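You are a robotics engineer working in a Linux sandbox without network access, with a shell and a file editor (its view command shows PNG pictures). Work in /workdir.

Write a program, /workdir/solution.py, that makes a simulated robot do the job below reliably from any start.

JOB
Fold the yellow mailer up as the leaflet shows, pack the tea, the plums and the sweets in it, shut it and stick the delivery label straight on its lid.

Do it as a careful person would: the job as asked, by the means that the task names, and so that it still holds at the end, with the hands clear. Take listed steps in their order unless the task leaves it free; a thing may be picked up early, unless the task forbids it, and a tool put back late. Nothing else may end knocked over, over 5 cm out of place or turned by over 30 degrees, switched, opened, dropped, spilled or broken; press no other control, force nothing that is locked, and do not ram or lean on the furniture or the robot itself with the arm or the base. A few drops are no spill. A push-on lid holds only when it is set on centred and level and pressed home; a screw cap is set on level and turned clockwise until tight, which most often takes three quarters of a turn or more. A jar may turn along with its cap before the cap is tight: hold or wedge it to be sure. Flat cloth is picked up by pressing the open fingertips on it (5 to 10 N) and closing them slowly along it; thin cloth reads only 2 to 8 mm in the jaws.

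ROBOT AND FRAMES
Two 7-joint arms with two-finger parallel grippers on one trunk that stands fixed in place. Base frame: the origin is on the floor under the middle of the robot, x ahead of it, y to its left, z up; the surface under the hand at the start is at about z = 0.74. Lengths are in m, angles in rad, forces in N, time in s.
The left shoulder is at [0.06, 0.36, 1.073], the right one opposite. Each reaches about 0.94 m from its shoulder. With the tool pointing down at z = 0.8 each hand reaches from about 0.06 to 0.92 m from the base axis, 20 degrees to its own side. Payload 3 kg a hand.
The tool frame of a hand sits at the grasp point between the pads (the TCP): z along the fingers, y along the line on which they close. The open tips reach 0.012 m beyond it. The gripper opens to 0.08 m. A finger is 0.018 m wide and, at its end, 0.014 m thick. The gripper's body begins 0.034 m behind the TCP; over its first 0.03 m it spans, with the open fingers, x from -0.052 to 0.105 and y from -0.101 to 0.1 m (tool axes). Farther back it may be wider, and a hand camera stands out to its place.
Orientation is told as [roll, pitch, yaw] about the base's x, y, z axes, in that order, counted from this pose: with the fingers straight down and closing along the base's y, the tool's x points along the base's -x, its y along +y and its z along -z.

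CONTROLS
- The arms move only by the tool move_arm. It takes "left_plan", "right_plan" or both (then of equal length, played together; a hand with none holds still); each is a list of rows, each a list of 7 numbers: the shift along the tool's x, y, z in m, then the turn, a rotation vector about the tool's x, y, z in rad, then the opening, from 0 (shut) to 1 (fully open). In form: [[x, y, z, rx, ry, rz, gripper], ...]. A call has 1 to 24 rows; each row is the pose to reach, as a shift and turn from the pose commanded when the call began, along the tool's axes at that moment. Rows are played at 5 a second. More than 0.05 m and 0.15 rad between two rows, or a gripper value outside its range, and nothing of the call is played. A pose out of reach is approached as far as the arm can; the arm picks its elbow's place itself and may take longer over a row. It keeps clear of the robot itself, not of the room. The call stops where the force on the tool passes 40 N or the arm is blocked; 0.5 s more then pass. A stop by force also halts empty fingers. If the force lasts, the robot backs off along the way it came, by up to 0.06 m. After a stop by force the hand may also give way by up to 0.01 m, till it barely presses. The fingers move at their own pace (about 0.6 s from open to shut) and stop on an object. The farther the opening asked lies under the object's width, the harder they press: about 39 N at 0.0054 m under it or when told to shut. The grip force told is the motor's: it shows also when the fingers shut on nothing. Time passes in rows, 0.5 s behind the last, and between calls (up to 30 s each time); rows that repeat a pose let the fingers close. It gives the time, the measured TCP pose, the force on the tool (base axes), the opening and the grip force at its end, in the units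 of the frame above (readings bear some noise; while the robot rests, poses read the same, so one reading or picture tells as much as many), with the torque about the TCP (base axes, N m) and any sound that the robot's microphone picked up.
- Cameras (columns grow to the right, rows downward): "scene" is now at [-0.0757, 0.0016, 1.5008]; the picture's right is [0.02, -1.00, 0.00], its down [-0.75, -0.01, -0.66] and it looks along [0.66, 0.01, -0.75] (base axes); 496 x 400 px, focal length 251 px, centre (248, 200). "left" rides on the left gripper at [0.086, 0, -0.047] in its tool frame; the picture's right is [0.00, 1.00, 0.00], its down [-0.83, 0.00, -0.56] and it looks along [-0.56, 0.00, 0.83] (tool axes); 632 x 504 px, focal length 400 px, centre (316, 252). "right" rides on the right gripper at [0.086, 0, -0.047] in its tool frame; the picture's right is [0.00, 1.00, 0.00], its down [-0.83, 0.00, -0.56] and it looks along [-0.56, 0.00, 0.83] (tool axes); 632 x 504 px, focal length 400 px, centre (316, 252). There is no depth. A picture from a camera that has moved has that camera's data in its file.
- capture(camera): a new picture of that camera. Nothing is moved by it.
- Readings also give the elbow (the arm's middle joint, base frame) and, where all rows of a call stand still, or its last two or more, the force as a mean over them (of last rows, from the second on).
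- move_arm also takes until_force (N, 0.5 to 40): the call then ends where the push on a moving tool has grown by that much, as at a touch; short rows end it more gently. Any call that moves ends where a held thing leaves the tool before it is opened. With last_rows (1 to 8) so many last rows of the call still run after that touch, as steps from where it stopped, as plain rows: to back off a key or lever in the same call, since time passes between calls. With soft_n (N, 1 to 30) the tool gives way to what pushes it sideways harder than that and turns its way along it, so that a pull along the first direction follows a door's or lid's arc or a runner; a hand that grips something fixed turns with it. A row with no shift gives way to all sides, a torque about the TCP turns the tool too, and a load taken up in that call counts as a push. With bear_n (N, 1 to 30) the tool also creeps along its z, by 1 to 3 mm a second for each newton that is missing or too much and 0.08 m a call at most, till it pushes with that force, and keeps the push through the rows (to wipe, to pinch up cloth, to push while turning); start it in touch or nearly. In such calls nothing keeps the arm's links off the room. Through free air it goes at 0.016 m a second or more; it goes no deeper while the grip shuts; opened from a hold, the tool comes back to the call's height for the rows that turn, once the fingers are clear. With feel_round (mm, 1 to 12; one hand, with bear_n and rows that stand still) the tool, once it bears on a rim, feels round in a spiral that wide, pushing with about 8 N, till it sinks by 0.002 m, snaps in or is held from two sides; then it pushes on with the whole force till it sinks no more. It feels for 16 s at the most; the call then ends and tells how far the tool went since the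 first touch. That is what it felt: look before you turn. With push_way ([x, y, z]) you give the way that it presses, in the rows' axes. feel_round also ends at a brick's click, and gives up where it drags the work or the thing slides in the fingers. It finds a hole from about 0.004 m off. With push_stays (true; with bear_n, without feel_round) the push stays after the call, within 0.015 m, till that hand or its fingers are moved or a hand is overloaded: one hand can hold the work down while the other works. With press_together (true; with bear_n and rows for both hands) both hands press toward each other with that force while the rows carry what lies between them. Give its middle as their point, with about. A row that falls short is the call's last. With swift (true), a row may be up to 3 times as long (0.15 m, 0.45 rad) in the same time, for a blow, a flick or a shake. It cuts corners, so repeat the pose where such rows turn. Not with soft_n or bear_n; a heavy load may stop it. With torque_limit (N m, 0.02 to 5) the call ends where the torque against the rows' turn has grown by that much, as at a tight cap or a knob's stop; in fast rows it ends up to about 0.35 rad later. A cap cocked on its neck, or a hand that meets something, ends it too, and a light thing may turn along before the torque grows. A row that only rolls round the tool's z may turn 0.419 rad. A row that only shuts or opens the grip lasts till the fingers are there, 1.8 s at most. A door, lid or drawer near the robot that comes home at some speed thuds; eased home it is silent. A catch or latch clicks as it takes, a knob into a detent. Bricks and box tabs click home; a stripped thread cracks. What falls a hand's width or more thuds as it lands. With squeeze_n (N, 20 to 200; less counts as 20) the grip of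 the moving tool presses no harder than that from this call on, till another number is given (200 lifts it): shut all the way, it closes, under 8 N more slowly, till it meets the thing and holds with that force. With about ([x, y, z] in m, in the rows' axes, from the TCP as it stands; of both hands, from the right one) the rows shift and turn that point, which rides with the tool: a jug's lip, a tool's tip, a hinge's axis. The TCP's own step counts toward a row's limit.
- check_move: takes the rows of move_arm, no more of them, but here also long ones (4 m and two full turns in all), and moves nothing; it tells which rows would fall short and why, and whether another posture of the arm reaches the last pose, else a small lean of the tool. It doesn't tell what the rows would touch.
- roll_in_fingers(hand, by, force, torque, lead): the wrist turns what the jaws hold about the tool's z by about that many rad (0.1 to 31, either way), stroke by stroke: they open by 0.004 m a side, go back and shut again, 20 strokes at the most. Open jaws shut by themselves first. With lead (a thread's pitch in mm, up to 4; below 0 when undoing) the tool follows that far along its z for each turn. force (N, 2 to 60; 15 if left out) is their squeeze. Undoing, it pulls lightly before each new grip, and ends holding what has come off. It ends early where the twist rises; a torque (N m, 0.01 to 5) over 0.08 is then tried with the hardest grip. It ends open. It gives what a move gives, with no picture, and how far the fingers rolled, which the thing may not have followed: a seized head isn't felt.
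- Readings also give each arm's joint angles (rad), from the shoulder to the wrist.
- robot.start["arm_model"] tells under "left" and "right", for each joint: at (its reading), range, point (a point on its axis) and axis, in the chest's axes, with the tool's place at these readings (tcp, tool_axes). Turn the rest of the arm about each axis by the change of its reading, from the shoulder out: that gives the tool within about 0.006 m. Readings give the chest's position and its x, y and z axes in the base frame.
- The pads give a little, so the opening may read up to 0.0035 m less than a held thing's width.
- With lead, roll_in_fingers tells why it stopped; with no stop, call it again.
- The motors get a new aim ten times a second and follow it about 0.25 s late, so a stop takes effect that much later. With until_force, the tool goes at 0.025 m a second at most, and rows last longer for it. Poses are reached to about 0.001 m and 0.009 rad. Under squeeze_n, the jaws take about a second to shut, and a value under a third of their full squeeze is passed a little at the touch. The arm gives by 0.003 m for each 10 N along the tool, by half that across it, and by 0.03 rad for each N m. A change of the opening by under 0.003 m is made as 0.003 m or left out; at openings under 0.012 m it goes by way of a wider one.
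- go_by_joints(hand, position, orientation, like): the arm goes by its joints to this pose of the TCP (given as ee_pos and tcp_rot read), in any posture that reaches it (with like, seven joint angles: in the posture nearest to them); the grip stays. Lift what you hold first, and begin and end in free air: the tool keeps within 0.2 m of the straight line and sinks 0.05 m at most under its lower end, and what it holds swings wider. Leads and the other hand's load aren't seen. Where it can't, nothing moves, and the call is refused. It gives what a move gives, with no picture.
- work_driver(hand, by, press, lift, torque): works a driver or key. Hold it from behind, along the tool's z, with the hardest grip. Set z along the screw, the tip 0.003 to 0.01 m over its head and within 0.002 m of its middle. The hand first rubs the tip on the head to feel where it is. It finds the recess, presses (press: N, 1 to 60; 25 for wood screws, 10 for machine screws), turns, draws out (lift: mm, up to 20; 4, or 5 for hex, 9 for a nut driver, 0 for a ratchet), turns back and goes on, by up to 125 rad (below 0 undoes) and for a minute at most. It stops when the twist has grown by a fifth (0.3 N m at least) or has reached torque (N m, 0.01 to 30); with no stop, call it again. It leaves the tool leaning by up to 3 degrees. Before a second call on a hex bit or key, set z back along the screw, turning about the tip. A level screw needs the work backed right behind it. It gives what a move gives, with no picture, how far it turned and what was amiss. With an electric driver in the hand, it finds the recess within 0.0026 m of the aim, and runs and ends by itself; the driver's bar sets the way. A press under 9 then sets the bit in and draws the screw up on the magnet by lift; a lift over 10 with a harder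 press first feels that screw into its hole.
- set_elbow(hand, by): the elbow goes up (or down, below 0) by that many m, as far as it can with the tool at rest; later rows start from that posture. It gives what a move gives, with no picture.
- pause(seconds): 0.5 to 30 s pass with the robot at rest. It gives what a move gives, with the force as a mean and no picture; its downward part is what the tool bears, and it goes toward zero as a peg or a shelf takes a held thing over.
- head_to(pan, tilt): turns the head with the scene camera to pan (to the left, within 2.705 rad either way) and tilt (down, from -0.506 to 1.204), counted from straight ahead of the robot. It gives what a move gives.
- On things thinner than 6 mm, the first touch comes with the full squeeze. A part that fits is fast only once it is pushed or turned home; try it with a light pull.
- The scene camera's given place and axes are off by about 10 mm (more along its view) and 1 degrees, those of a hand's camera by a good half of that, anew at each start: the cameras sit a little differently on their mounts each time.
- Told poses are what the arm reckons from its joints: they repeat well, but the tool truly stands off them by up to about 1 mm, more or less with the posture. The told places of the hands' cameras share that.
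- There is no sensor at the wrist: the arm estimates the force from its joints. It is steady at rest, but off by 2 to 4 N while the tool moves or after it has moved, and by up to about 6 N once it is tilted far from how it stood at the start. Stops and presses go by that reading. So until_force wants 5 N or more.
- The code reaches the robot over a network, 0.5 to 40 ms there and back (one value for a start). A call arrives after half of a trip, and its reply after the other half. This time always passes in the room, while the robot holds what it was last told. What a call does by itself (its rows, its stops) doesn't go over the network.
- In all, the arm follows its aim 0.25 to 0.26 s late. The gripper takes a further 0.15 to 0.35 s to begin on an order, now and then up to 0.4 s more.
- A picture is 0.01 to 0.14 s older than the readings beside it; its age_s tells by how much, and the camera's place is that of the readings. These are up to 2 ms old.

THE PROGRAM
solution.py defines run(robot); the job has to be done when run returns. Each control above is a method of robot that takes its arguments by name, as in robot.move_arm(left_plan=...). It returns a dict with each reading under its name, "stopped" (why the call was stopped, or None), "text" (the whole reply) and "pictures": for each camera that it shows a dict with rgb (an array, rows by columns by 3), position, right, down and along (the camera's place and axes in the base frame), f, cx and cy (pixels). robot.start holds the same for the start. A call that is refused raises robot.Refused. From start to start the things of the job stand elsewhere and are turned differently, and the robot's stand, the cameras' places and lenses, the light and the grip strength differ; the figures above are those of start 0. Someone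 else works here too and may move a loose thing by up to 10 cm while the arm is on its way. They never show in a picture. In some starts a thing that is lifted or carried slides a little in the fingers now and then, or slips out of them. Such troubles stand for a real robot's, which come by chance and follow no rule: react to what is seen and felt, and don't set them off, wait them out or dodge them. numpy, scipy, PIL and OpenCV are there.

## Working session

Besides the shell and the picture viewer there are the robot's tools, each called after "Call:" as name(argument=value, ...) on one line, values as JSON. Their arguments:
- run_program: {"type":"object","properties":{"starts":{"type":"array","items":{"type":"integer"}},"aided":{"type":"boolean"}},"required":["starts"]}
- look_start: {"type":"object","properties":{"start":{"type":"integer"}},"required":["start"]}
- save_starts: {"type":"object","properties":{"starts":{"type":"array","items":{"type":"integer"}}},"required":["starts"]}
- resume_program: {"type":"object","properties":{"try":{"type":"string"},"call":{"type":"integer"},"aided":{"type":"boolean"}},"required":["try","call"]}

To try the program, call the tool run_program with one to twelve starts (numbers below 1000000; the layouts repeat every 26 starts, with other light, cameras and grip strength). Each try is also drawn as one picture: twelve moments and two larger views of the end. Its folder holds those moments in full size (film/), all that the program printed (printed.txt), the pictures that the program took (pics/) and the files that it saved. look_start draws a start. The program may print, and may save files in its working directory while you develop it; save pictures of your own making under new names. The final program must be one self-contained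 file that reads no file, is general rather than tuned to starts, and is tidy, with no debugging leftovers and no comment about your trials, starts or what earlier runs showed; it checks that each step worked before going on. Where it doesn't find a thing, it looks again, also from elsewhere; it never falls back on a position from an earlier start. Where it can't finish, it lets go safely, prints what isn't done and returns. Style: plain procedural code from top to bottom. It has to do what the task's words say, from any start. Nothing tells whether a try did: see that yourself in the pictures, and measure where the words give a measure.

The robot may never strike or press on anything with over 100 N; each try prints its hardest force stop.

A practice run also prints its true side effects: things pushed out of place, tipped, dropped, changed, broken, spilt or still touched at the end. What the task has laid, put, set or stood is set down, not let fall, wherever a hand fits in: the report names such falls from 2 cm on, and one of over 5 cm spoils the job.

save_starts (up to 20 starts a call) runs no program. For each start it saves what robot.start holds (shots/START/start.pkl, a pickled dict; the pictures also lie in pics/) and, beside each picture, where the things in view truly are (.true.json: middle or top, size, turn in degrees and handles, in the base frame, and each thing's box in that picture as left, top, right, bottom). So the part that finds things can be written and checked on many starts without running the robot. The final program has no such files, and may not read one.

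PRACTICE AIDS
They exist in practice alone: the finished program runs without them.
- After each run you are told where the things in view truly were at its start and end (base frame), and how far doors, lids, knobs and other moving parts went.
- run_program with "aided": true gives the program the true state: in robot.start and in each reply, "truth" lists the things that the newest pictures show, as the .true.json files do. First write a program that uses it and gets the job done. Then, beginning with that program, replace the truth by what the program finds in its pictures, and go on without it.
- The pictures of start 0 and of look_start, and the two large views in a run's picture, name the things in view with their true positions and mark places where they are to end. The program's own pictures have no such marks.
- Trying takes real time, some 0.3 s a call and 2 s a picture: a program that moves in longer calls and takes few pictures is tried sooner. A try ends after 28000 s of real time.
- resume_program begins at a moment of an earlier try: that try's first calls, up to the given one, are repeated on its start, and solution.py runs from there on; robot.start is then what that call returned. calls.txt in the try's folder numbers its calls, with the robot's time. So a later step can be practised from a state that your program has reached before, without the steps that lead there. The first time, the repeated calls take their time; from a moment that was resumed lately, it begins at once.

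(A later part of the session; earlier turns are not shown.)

View /workdir/m1.png

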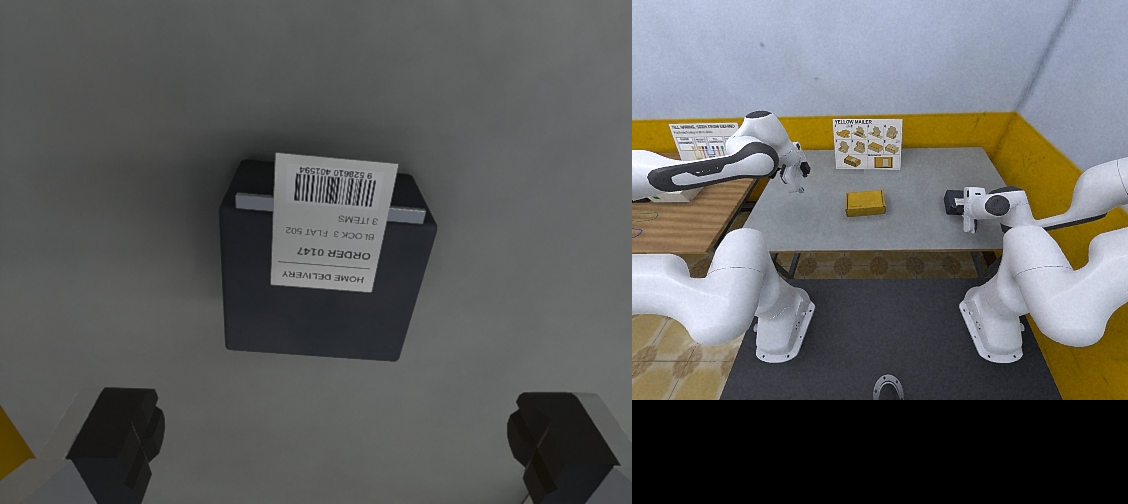

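```bash
cd /workdir && wc -l dev/src/* && cat dev/build.sh && cat dev/src/a_core.py
```

```text
  230 dev/src/a_core.py
   97 dev/src/b_model.py
  220 dev/src/c_see.py
  218 dev/src/d1_look.py
  117 dev/src/d2_plan.py
  481 dev/src/e_fold.py
  185 dev/src/f_pack.py
  142 dev/src/g_shut.py
  153 dev/src/h_label.py
   76 dev/src/i_job.py
   98 dev/src/z_dev.py
 2017 total
#!/bin/bash
# usage: build.sh runfile
cd /workdir/dev/src; cat [a-y]*_*.py z_dev.py "../$1" > /workdir/solution.py; python3 -c "import ast;ast.parse(open('/workdir/solution.py').read())"
"""Folds the yellow mailer, packs the three cartons in it, shuts it and labels it."""
import re

import cv2
import numpy as np
from scipy.spatial.transform import Rotation

DEG = np.pi / 180
TABLE = 0.74            # height of the table top
TIP = 0.012             # the finger tips lie this far beyond the TCP
GIVE = 0.0003           # the arm gives this far along the tool for each newton
FULL = 0.08             # widest opening
UP = np.array([0.0, 0.0, 1.0])
TOOL_DOWN = np.diag([-1.0, 1.0, -1.0])
HAND = {1: 'right', -1: 'left'}     # a side is +1 (right) or -1 (left)

# The right elbow stays up; the left one goes out, which leaves more room between the arms.
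POSTURES = {1: [0, 0, 0, 2.4, 0, 0.6, -1.5], -1: [1.5, -1.1, -1.2, 2.6, -1.0, 1.3, -0.6]}
RIGHT_ELBOW_IN = [-0.8, -1.15, 1.25, 2.5, 1.2, 1.4, -1.3]

world = {}              # the robot, its last reading, the hands' aims and what is known of the scene


class Failed(Exception):
    """A step did not work."""


def check(condition, trouble):
    if not condition:
        raise Failed(trouble)


# ---------------------------------------------------------------- geometry

def vec(*values):
    return np.array(values, float)


def unit(v):
    return np.asarray(v, float) / np.linalg.norm(v)


def turned(rotvec):
    return cv2.Rodrigues(np.array(rotvec, float))[0]


def turn_of(matrix):
    return Rotation.from_matrix(matrix).as_rotvec()


def about_z(angle):
    return turned([0, 0, angle])


def way(degrees):
    return vec(np.cos(degrees * DEG), np.sin(degrees * DEG))


def wrap(angle, period=2 * np.pi):
    return (angle + period / 2) % period - period / 2


def tool_axes(camera, lean=(0, 0)):
    """Axes of a hand that points down with its camera toward the bearing `camera`,
    its wrist then leant by `lean` degrees toward x and y."""
    x = vec(*way(camera), 0)
    upright = np.array([x, np.cross(-UP, x), -UP]).T
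    return turned(vec(-lean[1], lean[0], 0) * DEG) @ upright


def placed(points, place):
    """Base coordinates of points that are given in the frame of a place (x, y, yaw) on the table."""
    return np.asarray(points, float) @ about_z(place[2]).T + vec(place[0], place[1], TABLE)


def in_base(point):
    return placed(point, world['mailer'])


def in_mailer(point):
    x, y, yaw = world['mailer']
    return (np.asarray(point, float) - vec(x, y, TABLE)) @ about_z(yaw)


def pose_at(side, point, axes, width, spot=(0, 0, TIP), place=None):
    """The pose (position, axes, opening) that puts `spot` of the tool on `point` of the mailer's frame, or that of `place`.
    All is given as for the right hand and is mirrored for the left."""
    place = world['mailer'] if place is None else place
    mirror = vec(side, 1, 1)
    position = (np.asarray(point, float) - axes @ np.asarray(spot, float)) * mirror
    axes = axes * mirror[:, None] * vec(1, side, 1)
    return placed(position, place), about_z(place[2]) @ axes, width


def spot_now(side, spot=(0, 0, TIP)):
    """Where `spot` of the tool stands in the mailer's frame, mirrored as in pose_at."""
    position, axes, _ = measured(side)
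    return in_mailer(position + axes @ (vec(*spot) * vec(1, side, 1))) * vec(side, 1, 1)


def shifted(pose, shift=(0, 0, 0), width=None):
    return pose[0] + np.asarray(shift, float), pose[1], pose[2] if width is None else width


# ---------------------------------------------------------------- motion

def reading(side, name):
    return world['reading'][HAND[side] + '_' + name]


def measured(side):
    axes = Rotation.from_euler('xyz', reading(side, 'tcp_rot')).as_matrix() @ TOOL_DOWN
    return np.array(reading(side, 'ee_pos')), axes, reading(side, 'opening')


def aim(side):
    return world['aim'][side]


def resync(side):
    """Takes the measured pose as the commanded one; true in free air and after a stop."""
    world['aim'][side] = measured(side)[:2] + (aim(side)[2],)


def split(start, path, step, turn, ease):
    """Cuts a path of poses into rows; with `ease` the last rows grow shorter."""
    rows = []
    for index, end in enumerate(path):
        shift, rotvec = end[0] - start[0], turn_of(end[1] @ start[1].T)
        count = max(np.linalg.norm(shift) / step, np.linalg.norm(rotvec) / turn)
        parts = list(np.arange(1, max(1, np.ceil(count - 1e-6)) + 1))
        if ease and index == len(path) - 1 and np.linalg.norm(shift) / len(parts) > 0.012:
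            parts[-1:] = [parts[-1] - 0.45, parts[-1] - 0.13, parts[-1]]
        for part in np.array(parts) / parts[-1]:
            rows.append((start[0] + shift * part, turned(rotvec * part) @ start[1], end[2]))
        start = end
    return rows


def plan_rows(start, rows):
    return [[float(v) for v in (*(start[1].T @ (position - start[0])), *turn_of(start[1].T @ axes),
                                np.clip(width / FULL, 0, 1))] for position, axes, width in rows]


def note_reply(reply):
    world['reading'] = reply
    world['heard'] += str(reply.get('heard') or '')


def move_both(paths, step=0.045, turn=0.14, ease=True, **options):
    """Moves the hands along their paths. Returns why they stopped, or None."""
    rows = {side: split(aim(side), path, step, turn, ease) for side, path in paths.items()}
    count = max(len(r) for r in rows.values())
    rows = {side: r + r[-1:] * (count - len(r)) for side, r in rows.items()}
    for side in paths:
        world['doing'][side] = 'moving'
    done = 0
    while done < count:
        batch = {side: r[done:done + 24] for side, r in rows.items()}
        plans = {HAND[side] + '_plan': plan_rows(aim(side), r) for side, r in batch.items()}
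        note_reply(world['robot'].move_arm(**plans, **options))
        stop = world['reading']['stopped']
        for side, r in batch.items():
            world['aim'][side] = r[-1]
        if stop:
            for side in paths:
                resync(side)
            row = re.search(r'row (\d+)', stop)
            if 'left the tool' not in stop or not row:
                return stop
            done += int(row.group(1))
            rest = {side: r[min(done, count - 1):] for side, r in rows.items()}
            return move_both(rest, step * 1.2, turn, False, **options)
        for side in paths:
            if np.linalg.norm(measured(side)[0] - aim(side)[0]) > 0.025:
                resync(side)
                return 'the %s hand fell short' % HAND[side]
        done += 24
    return None


def move(side, *path, **options):
    """Moves one hand along a path on which nothing should stop it."""
    stop = move_both({side: path}, **options)
    check(not stop, stop)


def feel(side, pose, force=6, step=0.0008):
    """Creeps toward a pose and tells whether the hand met something."""
    return move_both({side: [pose]}, step=step, ease=False, until_force=force) is not None


def set_width(side, width, **options):
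    move(side, shifted(aim(side), width=width), **options)


def wait(seconds):
    note_reply(world['robot'].pause(seconds=seconds))


def swing(side, pose, like=None):
    """Goes to a pose by the joints, in the posture nearest to `like`."""
    orientation = Rotation.from_matrix(pose[1] @ TOOL_DOWN).as_euler('xyz')
    world['doing'][side] = 'moving'
    try:
        note_reply(world['robot'].go_by_joints(hand=HAND[side], position=pose[0].tolist(), orientation=orientation.tolist(),
                                               like=like or POSTURES[side]))
    except world['robot'].Refused as refusal:
        raise Failed(str(refusal))
    resync(side)
    check(not world['reading']['stopped'], world['reading']['stopped'])


def bear_down(side, force, doing='pressing'):
    """Presses straight down and keeps the push while the other hand works."""
    push = [float(v) for v in aim(side)[1].T @ -UP]
    stop = move_both({side: [aim(side)] * 8}, bear_n=force, push_way=push, push_stays=True)
    resync(side)
    check(not stop, stop)
    world['doing'][side] = doing


def draw_back(side):
    """Takes a hand off what it touches and back along its fingers."""
    resync(side)
    lifted = shifted(aim(side), UP * 0.011)
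    move_both({side: [lifted, shifted(lifted, -0.02 * lifted[1][:, 2])]}, step=0.011, ease=False)
    resync(side)
```

```bash
cd /workdir && cat dev/src/b_model.py dev/src/c_see.py
```

```text
# ---------------------------------------------------------------- the things
# The mailer's frame: origin under the middle of its base, x along its length to the right, y toward the lid.
# A panel is (parent, a point on its crease, the way it extends, outline on the flat blank).

HALF_CARD = 0.0015
CARTONS = {'tea': (0.044, 0.078, 0.024), 'plums': (0.040, 0.072, 0.022), 'sweets': (0.040, 0.064, 0.018)}
LABEL = (0.06, 0.08, 0.0005)
FEEDER = (0.12, 0.118, 0.075)
FEEDER_BEHIND = 0.043   # from the middle of the label to that of its feeder
LID_TOP = 0.063


def strip(half_width, y0, y1):
    return [(-half_width, y0), (half_width, y0), (half_width, y1), (-half_width, y1)]


def mailer_panels():
    corner = [(0.0605 + 0.022 * np.cos(a), 0.263 + 0.022 * np.sin(a)) for a in np.linspace(0, np.pi / 2, 4)]
    tuck = [(0.0825, 0.230)] + corner
    ear = [(0.095, 0.061), (0.144, 0.061), (0.1475, 0.065), (0.1475, 0.1005), (0.1235, 0.1145), (0.095, 0.1165)]
    wing = [(0.0875, 0.121), (0.0985, 0.123), (0.1095, 0.130), (0.1215, 0.143), (0.139, 0.169),
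            (0.139, 0.206), (0.0875, 0.224)]
    panels = {
        'base': (None, (0, 0), (0, 0), strip(0.098, -0.058, 0.058)),
        'front': ('base', (0, -0.058), (0, -1), strip(0.095, -0.119, -0.058)),
        'back': ('base', (0, 0.058), (0, 1), strip(0.095, 0.058, 0.118)),
        'lid': ('back', (0, 0.118), (0, 1), strip(0.0875, 0.118, 0.230)),
        'tuck': ('lid', (0, 0.230), (0, 1), tuck + [(-x, y) for x, y in tuck[::-1]]),
    }
    for side in HAND:
        for name, parent, crease, outline in [
                ('front ear', 'front', 0.095, [(x, -y) for x, y in ear]),
                ('back ear', 'back', 0.095, ear),
                ('wing', 'lid', 0.0875, wing),
                ('outer', 'base', 0.098, [(0.098, -0.059), (0.159, -0.059), (0.159, 0.059), (0.098, 0.059)]),
                ('top', ('outer', side), 0.159, [(0.159, -0.057), (0.166, -0.055), (0.166, 0.055), (0.159, 0.057)]),
                ('inner', ('top', side), 0.166, [(0.166, -0.055), (0.2245, -0.052), (0.2245, 0.052), (0.166, 0.055)])]:
            panels[name, side] = (parent, (side * crease, 0), (side, 0), [(side * x, y) for x, y in outline])
    return panels


PANELS = mailer_panels()


def prism(outline, low, high):
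    """The corners of a solid with this outline."""
    return np.array([(x, y, z) for z in (low, high) for x, y in outline])


CARD = {name: prism(panel[3], 0, 2 * HALF_CARD) for name, panel in PANELS.items()}


def panel_places(angles):
    """For each panel the turn and shift that take it from the flat blank to its folded place.
    By the angle 'rock' the whole mailer has tipped back about its back crease."""
    def about(crease, outward, angle):
        fold = turned(vec(outward[1], -outward[0], 0) * angle * DEG)
        hinge = vec(*crease, HALF_CARD)
        return fold, hinge - fold @ hinge

    places = {'base': about((0, 0.058), (0, -1), angles.get('rock', 0))}
    for name, (parent, crease, outward, _) in PANELS.items():
        if parent:
            (axes, shift), (fold, offset) = places[parent], about(crease, outward, angles.get(name, 0))
            places[name] = axes @ fold, shift + axes @ offset
    return places


def place_of(values):
    return vec(values['x'], values['y'], values['yaw'] * DEG)


def values_of(place):
    return {'x': place[0], 'y': place[1], 'yaw': place[2] / DEG}


def mailer_solids(values):
    return [placed(CARD[name] @ axes.T + shift, place_of(values)) for name, (axes, shift) in panel_places(values).items()]


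def block(size, low=0.0, y=0.0):
    return prism(strip(size[0] / 2, y - size[1] / 2, y + size[1] / 2), low, low + size[2])


def finger_solids(side):
    position, axes, width = measured(side)
    finger = np.vstack([prism(strip(0.011, -0.005, 0.016), -0.008, 0.014), prism(strip(0.013, 0, 0.03), -0.04, -0.02)])
    return [position + ((finger + vec(0, width / 2, 0)) * vec(1, sign, 1)) @ axes.T for sign in (1, -1)]


def arm_solids(side):
    """Rough solids round the hand, its camera, the wrist and the forearm."""
    position, axes, _ = measured(side)
    parts = [block((0.075, 0.21, 0.085), -0.115), block((0.11, 0.11, 0.2), -0.31), block((0.17, 0.04, 0.07), -0.1) + vec(0.025, 0, 0)]
    cube = block((0.15, 0.15, 0.15), -0.075)
    forearm = np.vstack([cube + position - 0.26 * axes[:, 2], cube + reading(side, 'elbow')])
    return [position + part @ axes.T for part in parts] + [forearm]
# ---------------------------------------------------------------- seeing
# A thing is a list of convex solids. Its place and its angles are found by fitting their outline to a colour map.

HUES = {'mailer': (32, 64, 0.62), 'sweets': (8, 33, 0.45), 'tea': (80, 190, 0.22), 'plums': (275, 350, 0.22)}
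CAMERAS = ('scene', 'left', 'right')


def project(view, points, mount=None):
    """Pixels and depths of points. `mount` is how far the camera sits off its told place and axes."""
    mount = world['mounts'][view['camera']] if mount is None else mount
    local = ((points - view['position']) @ view['axes'] - mount[:3]) @ turned(mount[3:])
    depth = np.maximum(local[..., 2], 0.005)
    return view['centre'] + view['f'] * local[..., :2] / depth[..., None], depth


def on_plane(view, pixels, height=0.0):
    """Where the rays of pixels meet the level plane at `height` over the table."""
    mount = world['mounts'][view['camera']]
    rays = np.concatenate([(pixels - view['centre']) / view['f'], np.ones_like(pixels[..., :1])], -1)
    rays = rays @ (view['axes'] @ turned(mount[3:])).T
    eye = view['position'] + view['axes'] @ mount[:3]
    return eye + rays * (TABLE + height - eye[2]) / np.minimum(rays[..., 2:], -0.01)


def sample(image, pixels):
    pixels = np.asarray(pixels, np.float32)
    return cv2.remap(image, pixels[..., 0], pixels[..., 1], cv2.INTER_LINEAR, borderMode=cv2.BORDER_REPLICATE)


def painted(view, solids, shrink=1):
    """The pixels that the solids cover, in a picture `shrink` times smaller."""
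    mask = np.zeros([n // shrink for n in view['value'].shape], np.uint8)
    for solid in solids:
        pixels, depth = project(view, solid)
        if depth.min() > 0.01:
            cv2.fillConvexPoly(mask, cv2.convexHull((((pixels + 0.5) / shrink - 0.5) * 8).astype(np.int32)), 1, shift=3)
    return mask > 0


def pixel_grid(view):
    rows, columns = view['value'].shape
    return np.dstack(np.meshgrid(np.arange(columns), np.arange(rows))).astype(float)


def make_view(camera, picture, arms):
    """A picture with the pixels that show the table and those that an arm hides.
    Its colours are balanced on the grey of the table in that camera's first picture."""
    rgb = picture['rgb'].astype(np.float32)
    view = {'camera': camera, 'position': np.array(picture['position']), 'f': picture['f'],
            'axes': np.array([picture['right'], picture['down'], picture['along']]).T,
            'centre': vec(picture['cx'], picture['cy']) - 0.5, 'value': rgb.max(2)}
    view['hidden'] = painted(view, arms)
    ground = on_plane(view, pixel_grid(view))
    view['table'] = (abs(ground[..., 0] - world['edge'] - 0.25) < 0.25) & (abs(ground[..., 1]) < 0.57)
    usable = view['table'] & ~view['hidden']
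    if camera not in world['greys']:
        seen = cv2.blur(rgb, (5, 5))[usable][::7]
        blue = seen[:, 2] / (seen.sum(1) + 1)
        world['greys'][camera] = np.median(seen[blue > np.percentile(blue, 90) - 0.05], 0)
    grey = world['greys'][camera]
    hue, saturation, value = cv2.split(cv2.cvtColor(cv2.GaussianBlur(rgb * (grey.mean() / grey), (0, 0), 0.6), cv2.COLOR_RGB2HSV))
    plain = value[usable & (saturation < 0.15)]
    view.update(hue=hue, saturation=saturation * value / (value + 8), value=value / (np.median(plain) if len(plain) > 5000 else grey.mean()))
    return view


def take_view(camera):
    picture = world['robot'].capture(camera=camera)['pictures'][camera]
    arms = [solid for side in HAND for solid in finger_solids(side) + arm_solids(side) * (HAND[side] != camera)]
    return make_view(camera, picture, arms)


def colour_map(view, name):
    """About 1 where the picture has the colour of that thing, 0 on the table."""
    low, high, saturation = HUES[name]
    return (view['saturation'] / saturation * ((view['hue'] > low) & (view['hue'] < high))).astype(np.float32)


def seam_map(view):
    """How sharply the brightness changes; the cut edges of the card show in it as lines."""
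    sharpness = cv2.morphologyEx(np.log(view['value'] + 0.1), cv2.MORPH_GRADIENT, np.ones((3, 3)))
    return cv2.GaussianBlur(np.minimum(sharpness, 0.4), (0, 0), 1.5) * ~view['hidden']


def outline_samples(view, solids, mount):
    """Points along the common outline of the solids: the two corners each lies between, its part of the way, its normal."""
    corners = np.vstack(solids)
    pixels, depth = project(view, corners, mount)
    hulls, pairs, parts = [], [], []
    for first, solid in zip(np.cumsum([0] + [len(s) for s in solids]), solids):
        if depth[first:first + len(solid)].min() < 0.02:
            continue
        hull = first + cv2.convexHull(pixels[first:first + len(solid)].astype(np.float32), returnPoints=False).ravel()
        hulls.append(hull)
        for a, b in zip(hull, np.roll(hull, -1)):
            count = int(np.linalg.norm(corners[a] - corners[b]) / 0.005) * (np.linalg.norm(pixels[a] - pixels[b]) > 2)
            pairs += [(a, b)] * count
            parts += list((np.arange(count) + 0.5) / max(count, 1))
    pairs, parts = np.array(pairs, int).reshape(-1, 2), np.array(parts)[:, None]

    def normals_of(a, b):
        along = pixels[b] - pixels[a]
        return along[:, ::-1] * vec(1, -1) / (np.linalg.norm(along, axis=1, keepdims=True) + 1e-9)

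    normals = normals_of(*pairs.T)
    spots = project(view, corners[pairs[:, 0]] * (1 - parts) + corners[pairs[:, 1]] * parts, mount)[0]
    keep = ((spots > 4) & (spots < vec(*view['value'].shape[::-1]) - 5)).all(1)
    for hull in hulls:
        sides = normals_of(hull, np.roll(hull, -1))
        for out in (0.3, 3.5):
            keep &= ((spots + out * normals) @ sides.T - (pixels[hull] * sides).sum(1)).max(1) > 0
    keep[keep] = ~view['hidden'][spots[keep, 1].astype(int), spots[keep, 0].astype(int)]
    return pairs[keep], parts[keep], normals[keep]


def find_edges(colour, spots, normals, reach):
    """How far out along each normal, within `reach` pixels, the colour ends; NaN where it doesn't."""
    taps = np.linspace(-1, 1, 33) * reach[:, None]
    profile = sample(colour, spots[:, None] + taps[..., None] * normals[:, None])
    high, low = profile.max(1, keepdims=True), profile.min(1, keepdims=True)
    profile = profile - (np.minimum(high, 1.2) + low) / 2
    ends = (profile[:, :-1] > 0) & (profile[:, 1:] <= 0) & (high - low > 0.45)
    crossing = taps[:, :-1] + np.diff(taps) * profile[:, :-1] / np.maximum(-np.diff(profile), 1e-6)
    crossing = np.where(ends, crossing, np.inf)
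    best = crossing[np.arange(len(spots)), abs(crossing).argmin(1)]
    return np.where(np.isfinite(best), best, np.nan)


def fit_outline(views, colours, build, guess, spread, reaches=(0.012, 0.007, 0.004, 0.003, 0.003)):
    """Refines the values named in `spread`, which tells how far each may be off its guess.
    Returns the values and, for each view, how many points of the outline were in sight and how many of them fit."""
    names, prior = list(spread), np.array(list(spread.values()))

    def values_at(change):
        return {**guess, **{name: guess.get(name, 0) + step for name, step in zip(names, change * prior)}}

    def mount_of(values, view):
        return world['mounts'][view['camera']] + [values.get((view['camera'], i), 0) for i in range(6)]

    def spots_of(values, samples):
        corners = np.vstack(build(values))
        return [project(view, corners[pairs[:, 0]] * (1 - parts) + corners[pairs[:, 1]] * parts, mount_of(values, view))
                for view, (pairs, parts, _) in zip(views, samples)]

    def outward(values, samples):
        return np.concatenate([(spots * s[2]).sum(1) for (spots, _), s in zip(spots_of(values, samples), samples)])

    change, counts = np.zeros(len(names)), []
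    for reach in reaches:
        values = values_at(change)
        samples = [outline_samples(view, build(values), mount_of(values, view)) for view in views]
        gaps, noise = [], []
        for view, colour, (spots, depth), (_, _, normals) in zip(views, colours, spots_of(values, samples), samples):
            gaps.append(find_edges(colour, spots, normals, reach * view['f'] / depth + 2) if len(spots) else depth)
            noise.append(np.hypot(0.5, 0.0006 * view['f'] / depth))
        counts = [(len(g), int((abs(g) < 2.5 * n).sum())) for g, n in zip(gaps, noise)]
        gaps, noise = np.concatenate(gaps), np.concatenate(noise)
        found, now = np.isfinite(gaps), outward(values, samples)
        slopes = np.array([outward(values_at(change + 0.01 * step), samples) - now for step in np.eye(len(names))]).T / 0.01
        slopes, gaps = (slopes / noise[:, None])[found], (gaps / noise)[found]
        step = np.zeros(len(names))
        for _ in range(6):
            weighted = slopes.T * 0.3 / (1 + ((gaps - slopes @ step) / (reach * 400)) ** 2)
            step = np.linalg.solve(weighted @ slopes + np.eye(len(names)), weighted @ gaps - change)
        change += step
    return values_at(change), np.array(counts)


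def area_score(views, colours, build, centre):
    """Makes a function that tells how much of the colour, in square cm, a thing covers, less how much of other colours."""
    gains = []
    for view, colour in zip(views, colours):
        shrink = 2 if view['camera'] == 'scene' else 4
        gain = np.where(colour > 0.5, np.where(view['table'], 1, 0.3 * (view['saturation'] < 0.85)), -1) * ~view['hidden']
        gain = cv2.resize(gain.astype(np.float32), [n // shrink for n in gain.shape[::-1]], interpolation=cv2.INTER_AREA)
        gains.append((view, shrink, gain * (100 * shrink * np.linalg.norm(view['position'] - centre) / view['f']) ** 2))

    def score(values):
        solids = build(values)
        return sum(gain[painted(view, solids, shrink)].sum() for view, shrink, gain in gains)

    return score


def climb(score, values, steps, rounds=3):
    """Changes one value at a time for as long as the score grows, in ever smaller steps."""
    best = score(values)
    for scale in 0.5 ** np.arange(rounds):
        for _ in range(12):
            before = best
            for name, step in steps.items():
                for sign in (1, -1):
                    trial = {**values, name: values[name] + sign * step * scale}
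                    gain = score(trial)
                    if gain > best + 0.2:
                        values, best = trial, gain
                        break
            if best == before:
                break
    return values, best


def opened(mask, size):
    """The mask without its parts that are thinner than `size` pixels."""
    return cv2.morphologyEx(mask.astype(np.uint8), cv2.MORPH_OPEN, np.ones((size, size)))


def blobs(mask, least):
    """The pixels of the mask's blobs of at least that size, the largest first."""
    count, labels, stats, _ = cv2.connectedComponentsWithStats(mask.astype(np.uint8))
    order = [i for i in 1 + np.argsort(-stats[1:, cv2.CC_STAT_AREA]) if stats[i, cv2.CC_STAT_AREA] >= least]
    return [np.argwhere(labels == i)[:, ::-1].astype(float) for i in order[:10]]


def from_above(view, image, xs, ys):
    """The picture laid out on the table, with x down its rows and y along its columns."""
    x, y = np.meshgrid(xs, ys, indexing='ij')
    return sample(image.astype(np.float32), project(view, np.dstack([x, y, np.full_like(x, TABLE)]))[0])
```

```bash
cd /workdir && cat dev/src/d1_look.py dev/src/d2_plan.py
```

```text
# ---------------------------------------------------------------- looking

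def view_pose(side, tip=(0.24, -0.05, 0.25), camera=0, lean=(8, 0), place=None):
    """A pose beside the mailer, clear of its lid, from which the hand's camera sees it."""
    x, y, yaw = world['mailer'] if place is None else place
    square = -90 * DEG + np.clip(wrap(yaw + 90 * DEG), -0.4, 0.4)
    return pose_at(side, tip, tool_axes(camera, lean), FULL, place=vec(np.clip(x, 0.47, world['edge'] + 0.28), y, square))


def park(side, place=None):
    """Takes a hand up and out to its view pose."""
    if world['doing'][side] == 'parked':
        return
    if world['doing'][side] != 'moving':
        draw_back(side)
    position, axes, width = aim(side)
    clear = position + UP * max(0, TABLE + 0.13 - position[2])
    beside = view_pose(side, (0.2 - 0.07 * axes[2, 2], -0.05, 0.2), place=place)[0]
    move_both({side: [(clear, axes, width), (beside, axes, FULL)]})
    swing(side, view_pose(side, place=place))
    world['doing'][side] = 'parked'


def park_both():
    for side in sorted(HAND, key=lambda side: world['doing'][side] != 'moving'):
        park(side)


def prepare_to_lean(side):
    """Where the mailer's end points at the right shoulder, that elbow goes in, so that the wrist stays bent as the hand leans."""
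    if side > 0 and wrap(world['mailer'][2]) < -99 * DEG and world['failures'] != 2:
        swing(side, view_pose(side), RIGHT_ELBOW_IN)
        world['doing'][side] = 'parked'
        log('   elbow in', np.round(reading(1, 'joint angles'), 2), np.round(reading(1, 'elbow'), 2))


def parked_views():
    return [take_view('scene')] + [take_view(HAND[side]) for side in HAND if world['doing'][side] == 'parked']


def look(*panels):
    """Measures where the mailer stands and how far the named panels are folded."""
    views = parked_views()
    guess = {**world['folds'], **values_of(world['mailer'])}
    values, fit = measure_mailer(views, guess, panels, 1)
    if fit < 0.7:
        values, fit = max((values, fit), measure_mailer(views, guess, panels, 4), key=lambda result: result[1])
    values = dev_look(views, panels, values, fit)
    check(fit > 0.45, 'the mailer could not be made out')
    world['mailer'] = place_of(values)
    world['folds'].update({name: values[name] for name in panels})


def measure_mailer(views, guess, panels, stride):
    """Returns the place and angles that fit the views best, and the share of the outline that fits."""
    colours = [colour_map(view, 'mailer') for view in views]
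    score = area_score(views, colours, mailer_solids, in_base((0, 0, 0)))
    if stride > 1:
        guess = climb(score, guess, {'x': 0.008 * stride, 'y': 0.008 * stride, 'yaw': 3 * stride})[0]
    for name in panels * stride:
        guess = max(({**guess, name: angle} for angle in range(0, 37 if name == 'rock' else 131, 6)), key=score)
    guess = climb(score, guess, {'x': 0.008, 'y': 0.008, 'yaw': 3, **dict.fromkeys(panels, 6)})[0]
    spread = {'x': 0.01, 'y': 0.01, 'yaw': 3, **{name: 3 for name, angle in world['folds'].items() if angle > 5}, **dict.fromkeys(panels, 8)}
    values, counts = fit_outline(views, colours, mailer_solids, guess, spread)
    seams = [(view, seam_map(view)) for view in views if view['camera'] != 'scene']
    for name in panels:
        if name[0] in ('front ear', 'back ear', 'wing', 'inner') and seams:
            values = max(({**values, name: angle} for angle in range(0, 131, 2)), key=lambda trial: score(trial) + 80 * on_seam(seams, trial, name))
    return values, counts[:, 1].sum() / max(counts[:, 0].sum(), 1)


def on_seam(seams, values, name):
    """How well the cut edge of a flap lies on a line in the pictures."""
    outline = np.array(PANELS[name][3])
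    edge = np.array([(*(a + (b - a) * part), HALF_CARD) for a, b in zip(outline, outline[1:])
                     for part in np.arange(0, 1, 0.002 / np.linalg.norm(b - a))])
    axes, shift = panel_places(values)[name]
    points = placed(edge @ axes.T + shift, place_of(values))
    return np.mean([sample(seam, project(view, points)[0][None]).mean() for view, seam in seams])


def find_table_edge(view):
    """The x at which the grey of the table top begins."""
    xs = np.arange(0.1, 0.7, 0.002)
    colour = np.percentile(from_above(view, view['saturation'], xs, np.arange(-0.45, 0.45, 0.01)), 30, axis=1)
    step = 10 + np.argmax([colour[i - 8:i].mean() - colour[i:i + 8].mean() - colour[i:i + 60].mean() for i in range(10, 220)])
    part = colour[step - 5:step + 7]
    top = part.argmax()
    return np.interp(-(part[top] + part[-1]) / 2, -np.minimum.accumulate(part[top:]), xs[step - 5 + top:step + 7])


def find_blank(view):
    """Searches the scene picture for the flat blank."""
    colour = colour_map(view, 'mailer')
    spots = blobs(opened((colour > 0.5) & view['table'], 3), 300)
    check(spots, 'the mailer was not seen')
    middle = on_plane(view, spots[0]).mean(0)
    score = area_score([view], [colour], mailer_solids, middle)
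    trials = [values_of(vec(*middle[:2] - 0.06 * way(yaw + 90), yaw * DEG)) for yaw in range(0, 360, 15)]
    trials = [climb(score, trial, {'x': 0.02, 'y': 0.02, 'yaw': 6}) for trial in sorted(trials, key=score)[-4:]]
    return max(trials, key=lambda trial: trial[1])[0]


def map_table(view):
    """Finds the bare parts of the table top, the foot of the leaflet and roughly the label on its feeder."""
    xs, ys = np.arange(0, 0.7, 0.005) + world['edge'], np.arange(-0.75, 0.75, 0.005)
    x, y = np.meshgrid(xs, ys, indexing='ij')
    value, saturation, hidden = (from_above(view, view[name], xs, ys) for name in ('value', 'saturation', 'hidden'))
    grey, light = (saturation < 0.25) & (hidden < 0.5), np.log(value + 0.01)
    terms = np.dstack([np.ones_like(x), x, y, x * y, y * y])
    bare = grey & (x < xs[84]) & (abs(y) < 0.55) & (abs(light) < 0.5)
    for limit in (0.25, 0.15, 0.1, 0.07):
        excess = light - terms @ np.linalg.lstsq(terms[bare], light[bare], rcond=None)[0]
        bare &= abs(excess) < limit

    def points_of(cells):
        return np.c_[xs[cells[:, 1].astype(int)], ys[cells[:, 0].astype(int)]]

    roomy = cv2.erode((grey & (abs(excess) < 0.25)).astype(np.uint8), np.ones((21, 21)), borderValue=0) > 0
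    world['bare'] = np.c_[x[roomy], y[roomy]][::7]
    printed = grey & (excess > 0.08) & (from_above(view, seam_map(view), xs, ys) > 0.12) & (x > xs[70]) & (abs(y) < 0.52)
    leaflet = blobs(cv2.morphologyEx(opened(printed, 2), cv2.MORPH_CLOSE, np.ones((5, 5))), 200)
    feeder = blobs(opened((excess < -0.45) & (saturation < 0.5) & (hidden < 0.5) & (abs(y) < 0.68) & (x > xs[6]) & (x < xs[124]), 5), 150)
    check(leaflet and feeder, 'the leaflet or the label feeder was not seen')
    foot = points_of(leaflet[0])
    world['leaflet'] = np.array([(foot[foot[:, 1] == column, 0].min(), column) for column in np.unique(foot[:, 1])])
    middle = points_of(feeder[0]).mean(0)
    world['label'] = vec(*on_plane(view, project(view, vec(*middle, TABLE))[0], FEEDER[2] * 0.7)[:2] - vec(0.02, 0), -90 * DEG)


def survey():
    """Finds the table and the things on it, and learns from views of the flat blank how the cameras sit on their mounts."""
    note_reply(world['robot'].head_to(pan=0.0, tilt=0.85))
    move_both({side: [(vec(0.45, -0.3 * side, TABLE + 0.42), tool_axes(-90 * side), FULL)] for side in HAND})
    world['edge'] = find_table_edge(take_view('scene'))
    views = [take_view(camera) for camera in CAMERAS]
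    guess = find_blank(views[0])
    world['mailer'] = place_of(guess)
    for stand in [((0.19, -0.10, 0.27), -80, (22, -5)), ((0.2, 0.02, 0.21), 35, (10, 0)), ()]:
        stop = move_both({side: [view_pose(side, *stand)] for side in HAND})
        check(not stop, stop)
        views += [take_view(HAND[side]) for side in HAND]
    world['doing'] = dict.fromkeys(HAND, 'parked')
    colours = [colour_map(view, 'mailer') for view in views]
    guess = climb(area_score(views[1:], colours[1:], mailer_solids, in_base((0, 0, 0))), guess, {'x': 0.01, 'y': 0.01, 'yaw': 2})[0]
    spread = {'x': 0.02, 'y': 0.02, 'yaw': 3, **{(camera, i): 0.015 for camera in CAMERAS for i in range(6)}}
    values, counts = fit_outline(views, colours, mailer_solids, guess, spread, (0.025, 0.02, 0.012, 0.007, 0.004, 0.003, 0.003))
    log('survey', counts.tolist(), [np.round([values[c, i] * 1000 for i in range(6)], 1) for c in CAMERAS])
    check((counts[:, 1] > 0.6 * counts[:, 0]).all(), 'the views of the blank do not agree')
    for camera in CAMERAS:
        world['mounts'][camera] += [values[camera, i] for i in range(6)]
    world['mailer'], world['edge'] = place_of(values), find_table_edge(views[0])
    map_table(views[0])
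    for name in CARTONS:
        world['cartons'][name] = find_carton(name, views[:1])
        if world['cartons'][name] is None:
            seek_carton(name)
    find_label()
    park_both()
    dev_survey()


def find_carton(name, views, low=0.0):
    """The place of a carton whose underside is `low` over the table, by the view in which it shows largest."""
    def solids(values):
        return [placed(block(CARTONS[name], low), place_of(values))]

    found = []
    for view in views:
        patches = cv2.morphologyEx((colour_map(view, name) > 0.55).astype(np.uint8), cv2.MORPH_CLOSE, np.ones((3, 3)))
        for pixels in blobs(opened(patches & ~view['hidden'], 2 if view['camera'] == 'scene' else 7), 25):
            hull = cv2.convexHull(pixels.astype(np.int32))
            outline = on_plane(view, hull[:, 0].astype(float), low + 0.015)[:, :2].astype(np.float32)
            (x, y), size, _ = cv2.minAreaRect(outline)
            if 0.02 < min(size) < 0.09 and 0.045 < max(size) < 0.125 and 0 < x - world['edge'] < 0.6 and abs(y) < 0.66:
                found.append((len(pixels), view, hull, x, y))
    if not found:
        return None
    _, view, hull, x, y = max(found, key=lambda entry: entry[0])
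    colour = cv2.fillConvexPoly(np.zeros_like(view['value']), hull, 1)
    score = area_score([{**view, 'table': True}], [colour], solids, vec(x, y, TABLE))
    guess = max(({'x': x, 'y': y, 'yaw': yaw} for yaw in range(0, 180, 10)), key=score)
    guess = climb(score, guess, {'x': 0.004, 'y': 0.004, 'yaw': 5})[0]
    return place_of(fit_outline([view], [cv2.blur(colour, (3, 3))], solids, guess, {'x': 0.005, 'y': 0.005, 'yaw': 8})[0])


def label_solids(height):
    return lambda values: [placed(block(LABEL, height), place_of(values))]


def find_label():
    """The right hand looks at the label on its feeder; the label's y points from its free end toward the feeder."""
    for _ in range(3):
        x, y, _ = world['label']
        move(1, (vec(x - 0.03, y, TABLE + 0.22), tool_axes(180), FULL))
        view = take_view('right')
        ground = on_plane(view, pixel_grid(view), FEEDER[2])[..., :2]
        near = (np.linalg.norm(ground - (x, y), axis=2) < 0.13) & ~view['hidden']
        dark = blobs(opened(near & (view['value'] < 0.65) & (view['saturation'] < 0.5), 7), 3000)
        if not dark:
            continue
        feeder = cv2.fillConvexPoly(np.zeros_like(view['value']), cv2.convexHull(np.vstack(dark).astype(np.int32)), 1) > 0
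        white = np.percentile(view['value'][feeder], 93)
        colour = np.clip((view['value'] / white - 0.6) / 0.4, 0, 1).astype(np.float32)
        paper = cv2.morphologyEx(((colour > 0.55) & feeder).astype(np.uint8), cv2.MORPH_CLOSE, np.ones((11, 11)))
        for pixels in blobs(opened(paper, 25), 3000)[:1]:
            middle, size, angle = cv2.minAreaRect(on_plane(view, pixels, FEEDER[2])[:, :2].astype(np.float32))
            yaw = angle + 90 * (size[0] > size[1])
            yaw += 180 * ((on_plane(view, np.vstack(dark), FEEDER[2])[:, :2].mean(0) - middle) @ way(yaw + 90) < 0)
            values, counts = fit_outline([view], [colour], label_solids(FEEDER[2]), {'x': middle[0], 'y': middle[1], 'yaw': wrap(yaw, 360)},
                                         {'x': 0.005, 'y': 0.005, 'yaw': 5}, (0.004, 0.003, 0.002))
            world['label'] = place_of(values)
            log('label', world['label'], size, counts.tolist(), white)
            if counts[0, 1] > max(30, 0.8 * counts[0, 0]) and np.linalg.norm(world['label'][:2] - (x, y)) < 0.05:
                return
    raise Failed('the label was not seen')


# ---------------------------------------------------------------- making room
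# A zone is a list of rectangles (left, right, front, back) in the mailer's frame.

BLANK = [(-0.23, 0.23, -0.06, 0.06), (-0.15, 0.15, -0.12, 0.225), (-0.085, 0.085, 0.2, 0.287)]
TRAY = [(-0.23, 0.23, -0.06, 0.06), (-0.15, 0.15, -0.12, 0.175)]
LOW_WORK = TRAY + [(-0.31, 0.31, -0.04, 0.05)]
HIGH_WORK = TRAY + [(-0.385, 0.385, -0.07, 0.05), (-0.35, 0.35, -0.09, 0.1), (-0.27, 0.27, -0.125, 0.175)]
SHOULDERS = {side: vec(0.06, -0.36 * side) for side in HAND}
OVERHANG = 0.02         # of the front wall, while the first creases are made


def wing_zones(side):
    """The zones that low and high things have to keep out of while that hand raises the back wall."""
    def beside(reach, front, back):
        return (*sorted([0, reach * side]), front, back)

    low = BLANK + [beside(0.19, 0.15, 0.25), beside(-0.31, -0.04, 0.05)]
    return low, low + [beside(0.3, 0, 0.19), beside(0.26, 0, 0.31), beside(0.21, -0.16, 0), beside(-0.26, -0.11, 0.11)]


def feeder_points():
    """Points round the feeder and the label that sticks out of it."""
    body = [(x, FEEDER_BEHIND + y, 0) for x in (-0.06, 0, 0.06) for y in (-0.06, 0, 0.06)]
    return placed(np.vstack([body, block(LABEL)[:2]]), world['label'])[:, :2]


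def room(points, places, zone):
    """How far each point lies outside the zone at each of the places; below 0 inside."""
    offset = np.reshape(points, (1, -1, 2)) - np.reshape(places, (-1, 1, 3))[..., :2]
    yaw = np.reshape(places, (-1, 3))[:, 2:]
    x = offset[..., 0] * np.cos(yaw) + offset[..., 1] * np.sin(yaw)
    y = offset[..., 1] * np.cos(yaw) - offset[..., 0] * np.sin(yaw)
    gaps = []
    for left, right, front, back in zone:
        across, along = np.maximum(left - x, x - right), np.maximum(front - y, y - back)
        gaps.append(np.hypot(np.maximum(across, 0), np.maximum(along, 0)) + np.minimum(np.maximum(across, along), 0))
    return np.min(gaps, 0)


def room_outside(zones, points):
    """How far each point lies outside all of the zones, each of which is given with its places."""
    return np.min([room(points, places, zone).min(0) for places, zone in zones], 0)


def crowding(places, low, high):
    """For each place, a cost for how near the feeder, the leaflet and the robot are, and the room left to each carton."""
    fixed = np.vstack([feeder_points(), world['leaflet'][::4], world['leaflet'][-1:], [(0.14, y) for y in np.arange(-0.2, 0.21, 0.05)]])
    gap = room(fixed, places, high).min(1)
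    cost = 300 * np.maximum(0.012 - gap, 0) + 25 * np.maximum(0.04 - gap, 0)
    return cost, room([place[:2] for place in world['cartons'].values()], places, low)


def place_cost(places, low, high, best_x):
    """A cost for working at each of the places: what is in the way, and how far it is from where the arms work best."""
    cost, cartons = crowding(places, low, high)
    return cost + 0.4 * (cartons < 0.055).sum(1) + (((places - vec(best_x, 0, -90 * DEG)) / vec(0.07, 0.25, 0.45)) ** 2).sum(1)


def reach(side, places, x, y):
    """How far the point (x, y) of that hand's half lies from its shoulder at each of the places."""
    return room(SHOULDERS[side], places, [(side * x, side * x, y, y)])[:, 0]


def reach_cost(places):
    """A cost for each place at which a hand would fold too near its shoulder or too far from it."""
    return sum(30 * np.maximum(0.45 - reach(side, places, 0.07, -0.07), 0) + 60 * np.maximum(0.36 - reach(side, places, 0.24, -0.05), 0)
               + 150 * np.maximum(reach(side, places, 0.02, 0.09) - 0.78, 0) for side in HAND)


def route(start, goal, bow=(0, 0), turns=0):
    """Places from start to goal, along a line that is bent aside by `bow`."""
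    change = vec(*(goal - start)[:2], wrap(goal[2] - start[2]) + 2 * np.pi * turns)
    return np.array([start + change * part + vec(*bow, 0) * np.sin(np.pi * part) for part in np.linspace(0, 1, 25)])


def route_cost(places):
    cost, cartons = crowding(places, BLANK, BLANK)
    length = np.linalg.norm(np.diff(places * vec(1, 1, 0.2), axis=0), axis=1).sum()
    off_table = max(world['edge'] + 0.09 - places[:, 0].min(), 0)
    return cost.max() + 0.2 * cost.mean() + 0.4 * (cartons.min(0) < 0.055).sum() + 3 * length + 200 * off_table


def best_route(goal):
    """The cheapest way for the flat blank to `goal`, and its cost."""
    start = world['mailer']
    turn = wrap(goal[2] - start[2])
    routes = [route(start, goal, (x, y), turns) for x in (-0.05, 0, 0.05) for y in (-0.1, -0.05, 0, 0.05, 0.1)
              for turns in [0] + [-np.sign(turn)] * int(abs(turn) > 2)]
    costs = [route_cost(places) for places in routes]
    return routes[int(np.argmin(costs))], min(costs)


def choose_places():
    """Chooses where and by which hand the blank is creased at the table's edge, where and by which hand its back wall is raised,
    and where the rest is done."""
    places = np.array([(x, y, yaw * DEG) for x in np.arange(max(0.42, world['edge'] + 0.1), 0.6, 0.015)
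                       for y in np.arange(-0.2, 0.35, 0.02) for yaw in range(-114, -65, 6)])
    work_cost = place_cost(places, LOW_WORK, HIGH_WORK, 0.54) + reach_cost(places)
    endings = []
    for side in HAND:
        wing_cost = place_cost(places, *wing_zones(side), 0.49) + 150 * np.maximum(reach(side, places, 0.16, 0.3) - 0.8, 0)
        for work in (work_cost.argmin(), (work_cost + wing_cost).argmin()):
            apart = np.linalg.norm((places - places[work]) * vec(1, 1, 0.2), axis=1)
            cost = work_cost[work] + wing_cost + 3 * apart + 0.4 * (apart > 0)
            endings.append((cost.min(), side, places[cost.argmin()], places[work]))
    plans = []
    for side in HAND:
        for y in np.arange(0, 0.27, 0.03) * side:
            edge = vec(world['edge'] + 0.119 - OVERHANG, y, -90 * DEG)
            first = best_route(edge)[1] + ((abs(y) - 0.07) / 0.2) ** 2
            plans += [(first + route_cost(route(edge, wing)) + cost + 0.3 * (sweeper != side), side, edge, sweeper, wing, work)
                      for cost, sweeper, wing, work in endings]
    best = min(plans, key=lambda plan: plan[0])
    world.update(zip(['edge hand', 'edge place', 'wing hand', 'wing place', 'work place'], best[1:]))
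    log('plan', round(best[0], 2), world['edge hand'], world['wing hand'], *[np.round(world[k + ' place'] / vec(1, 1, DEG), 3) for k in ('edge', 'wing', 'work')])
```

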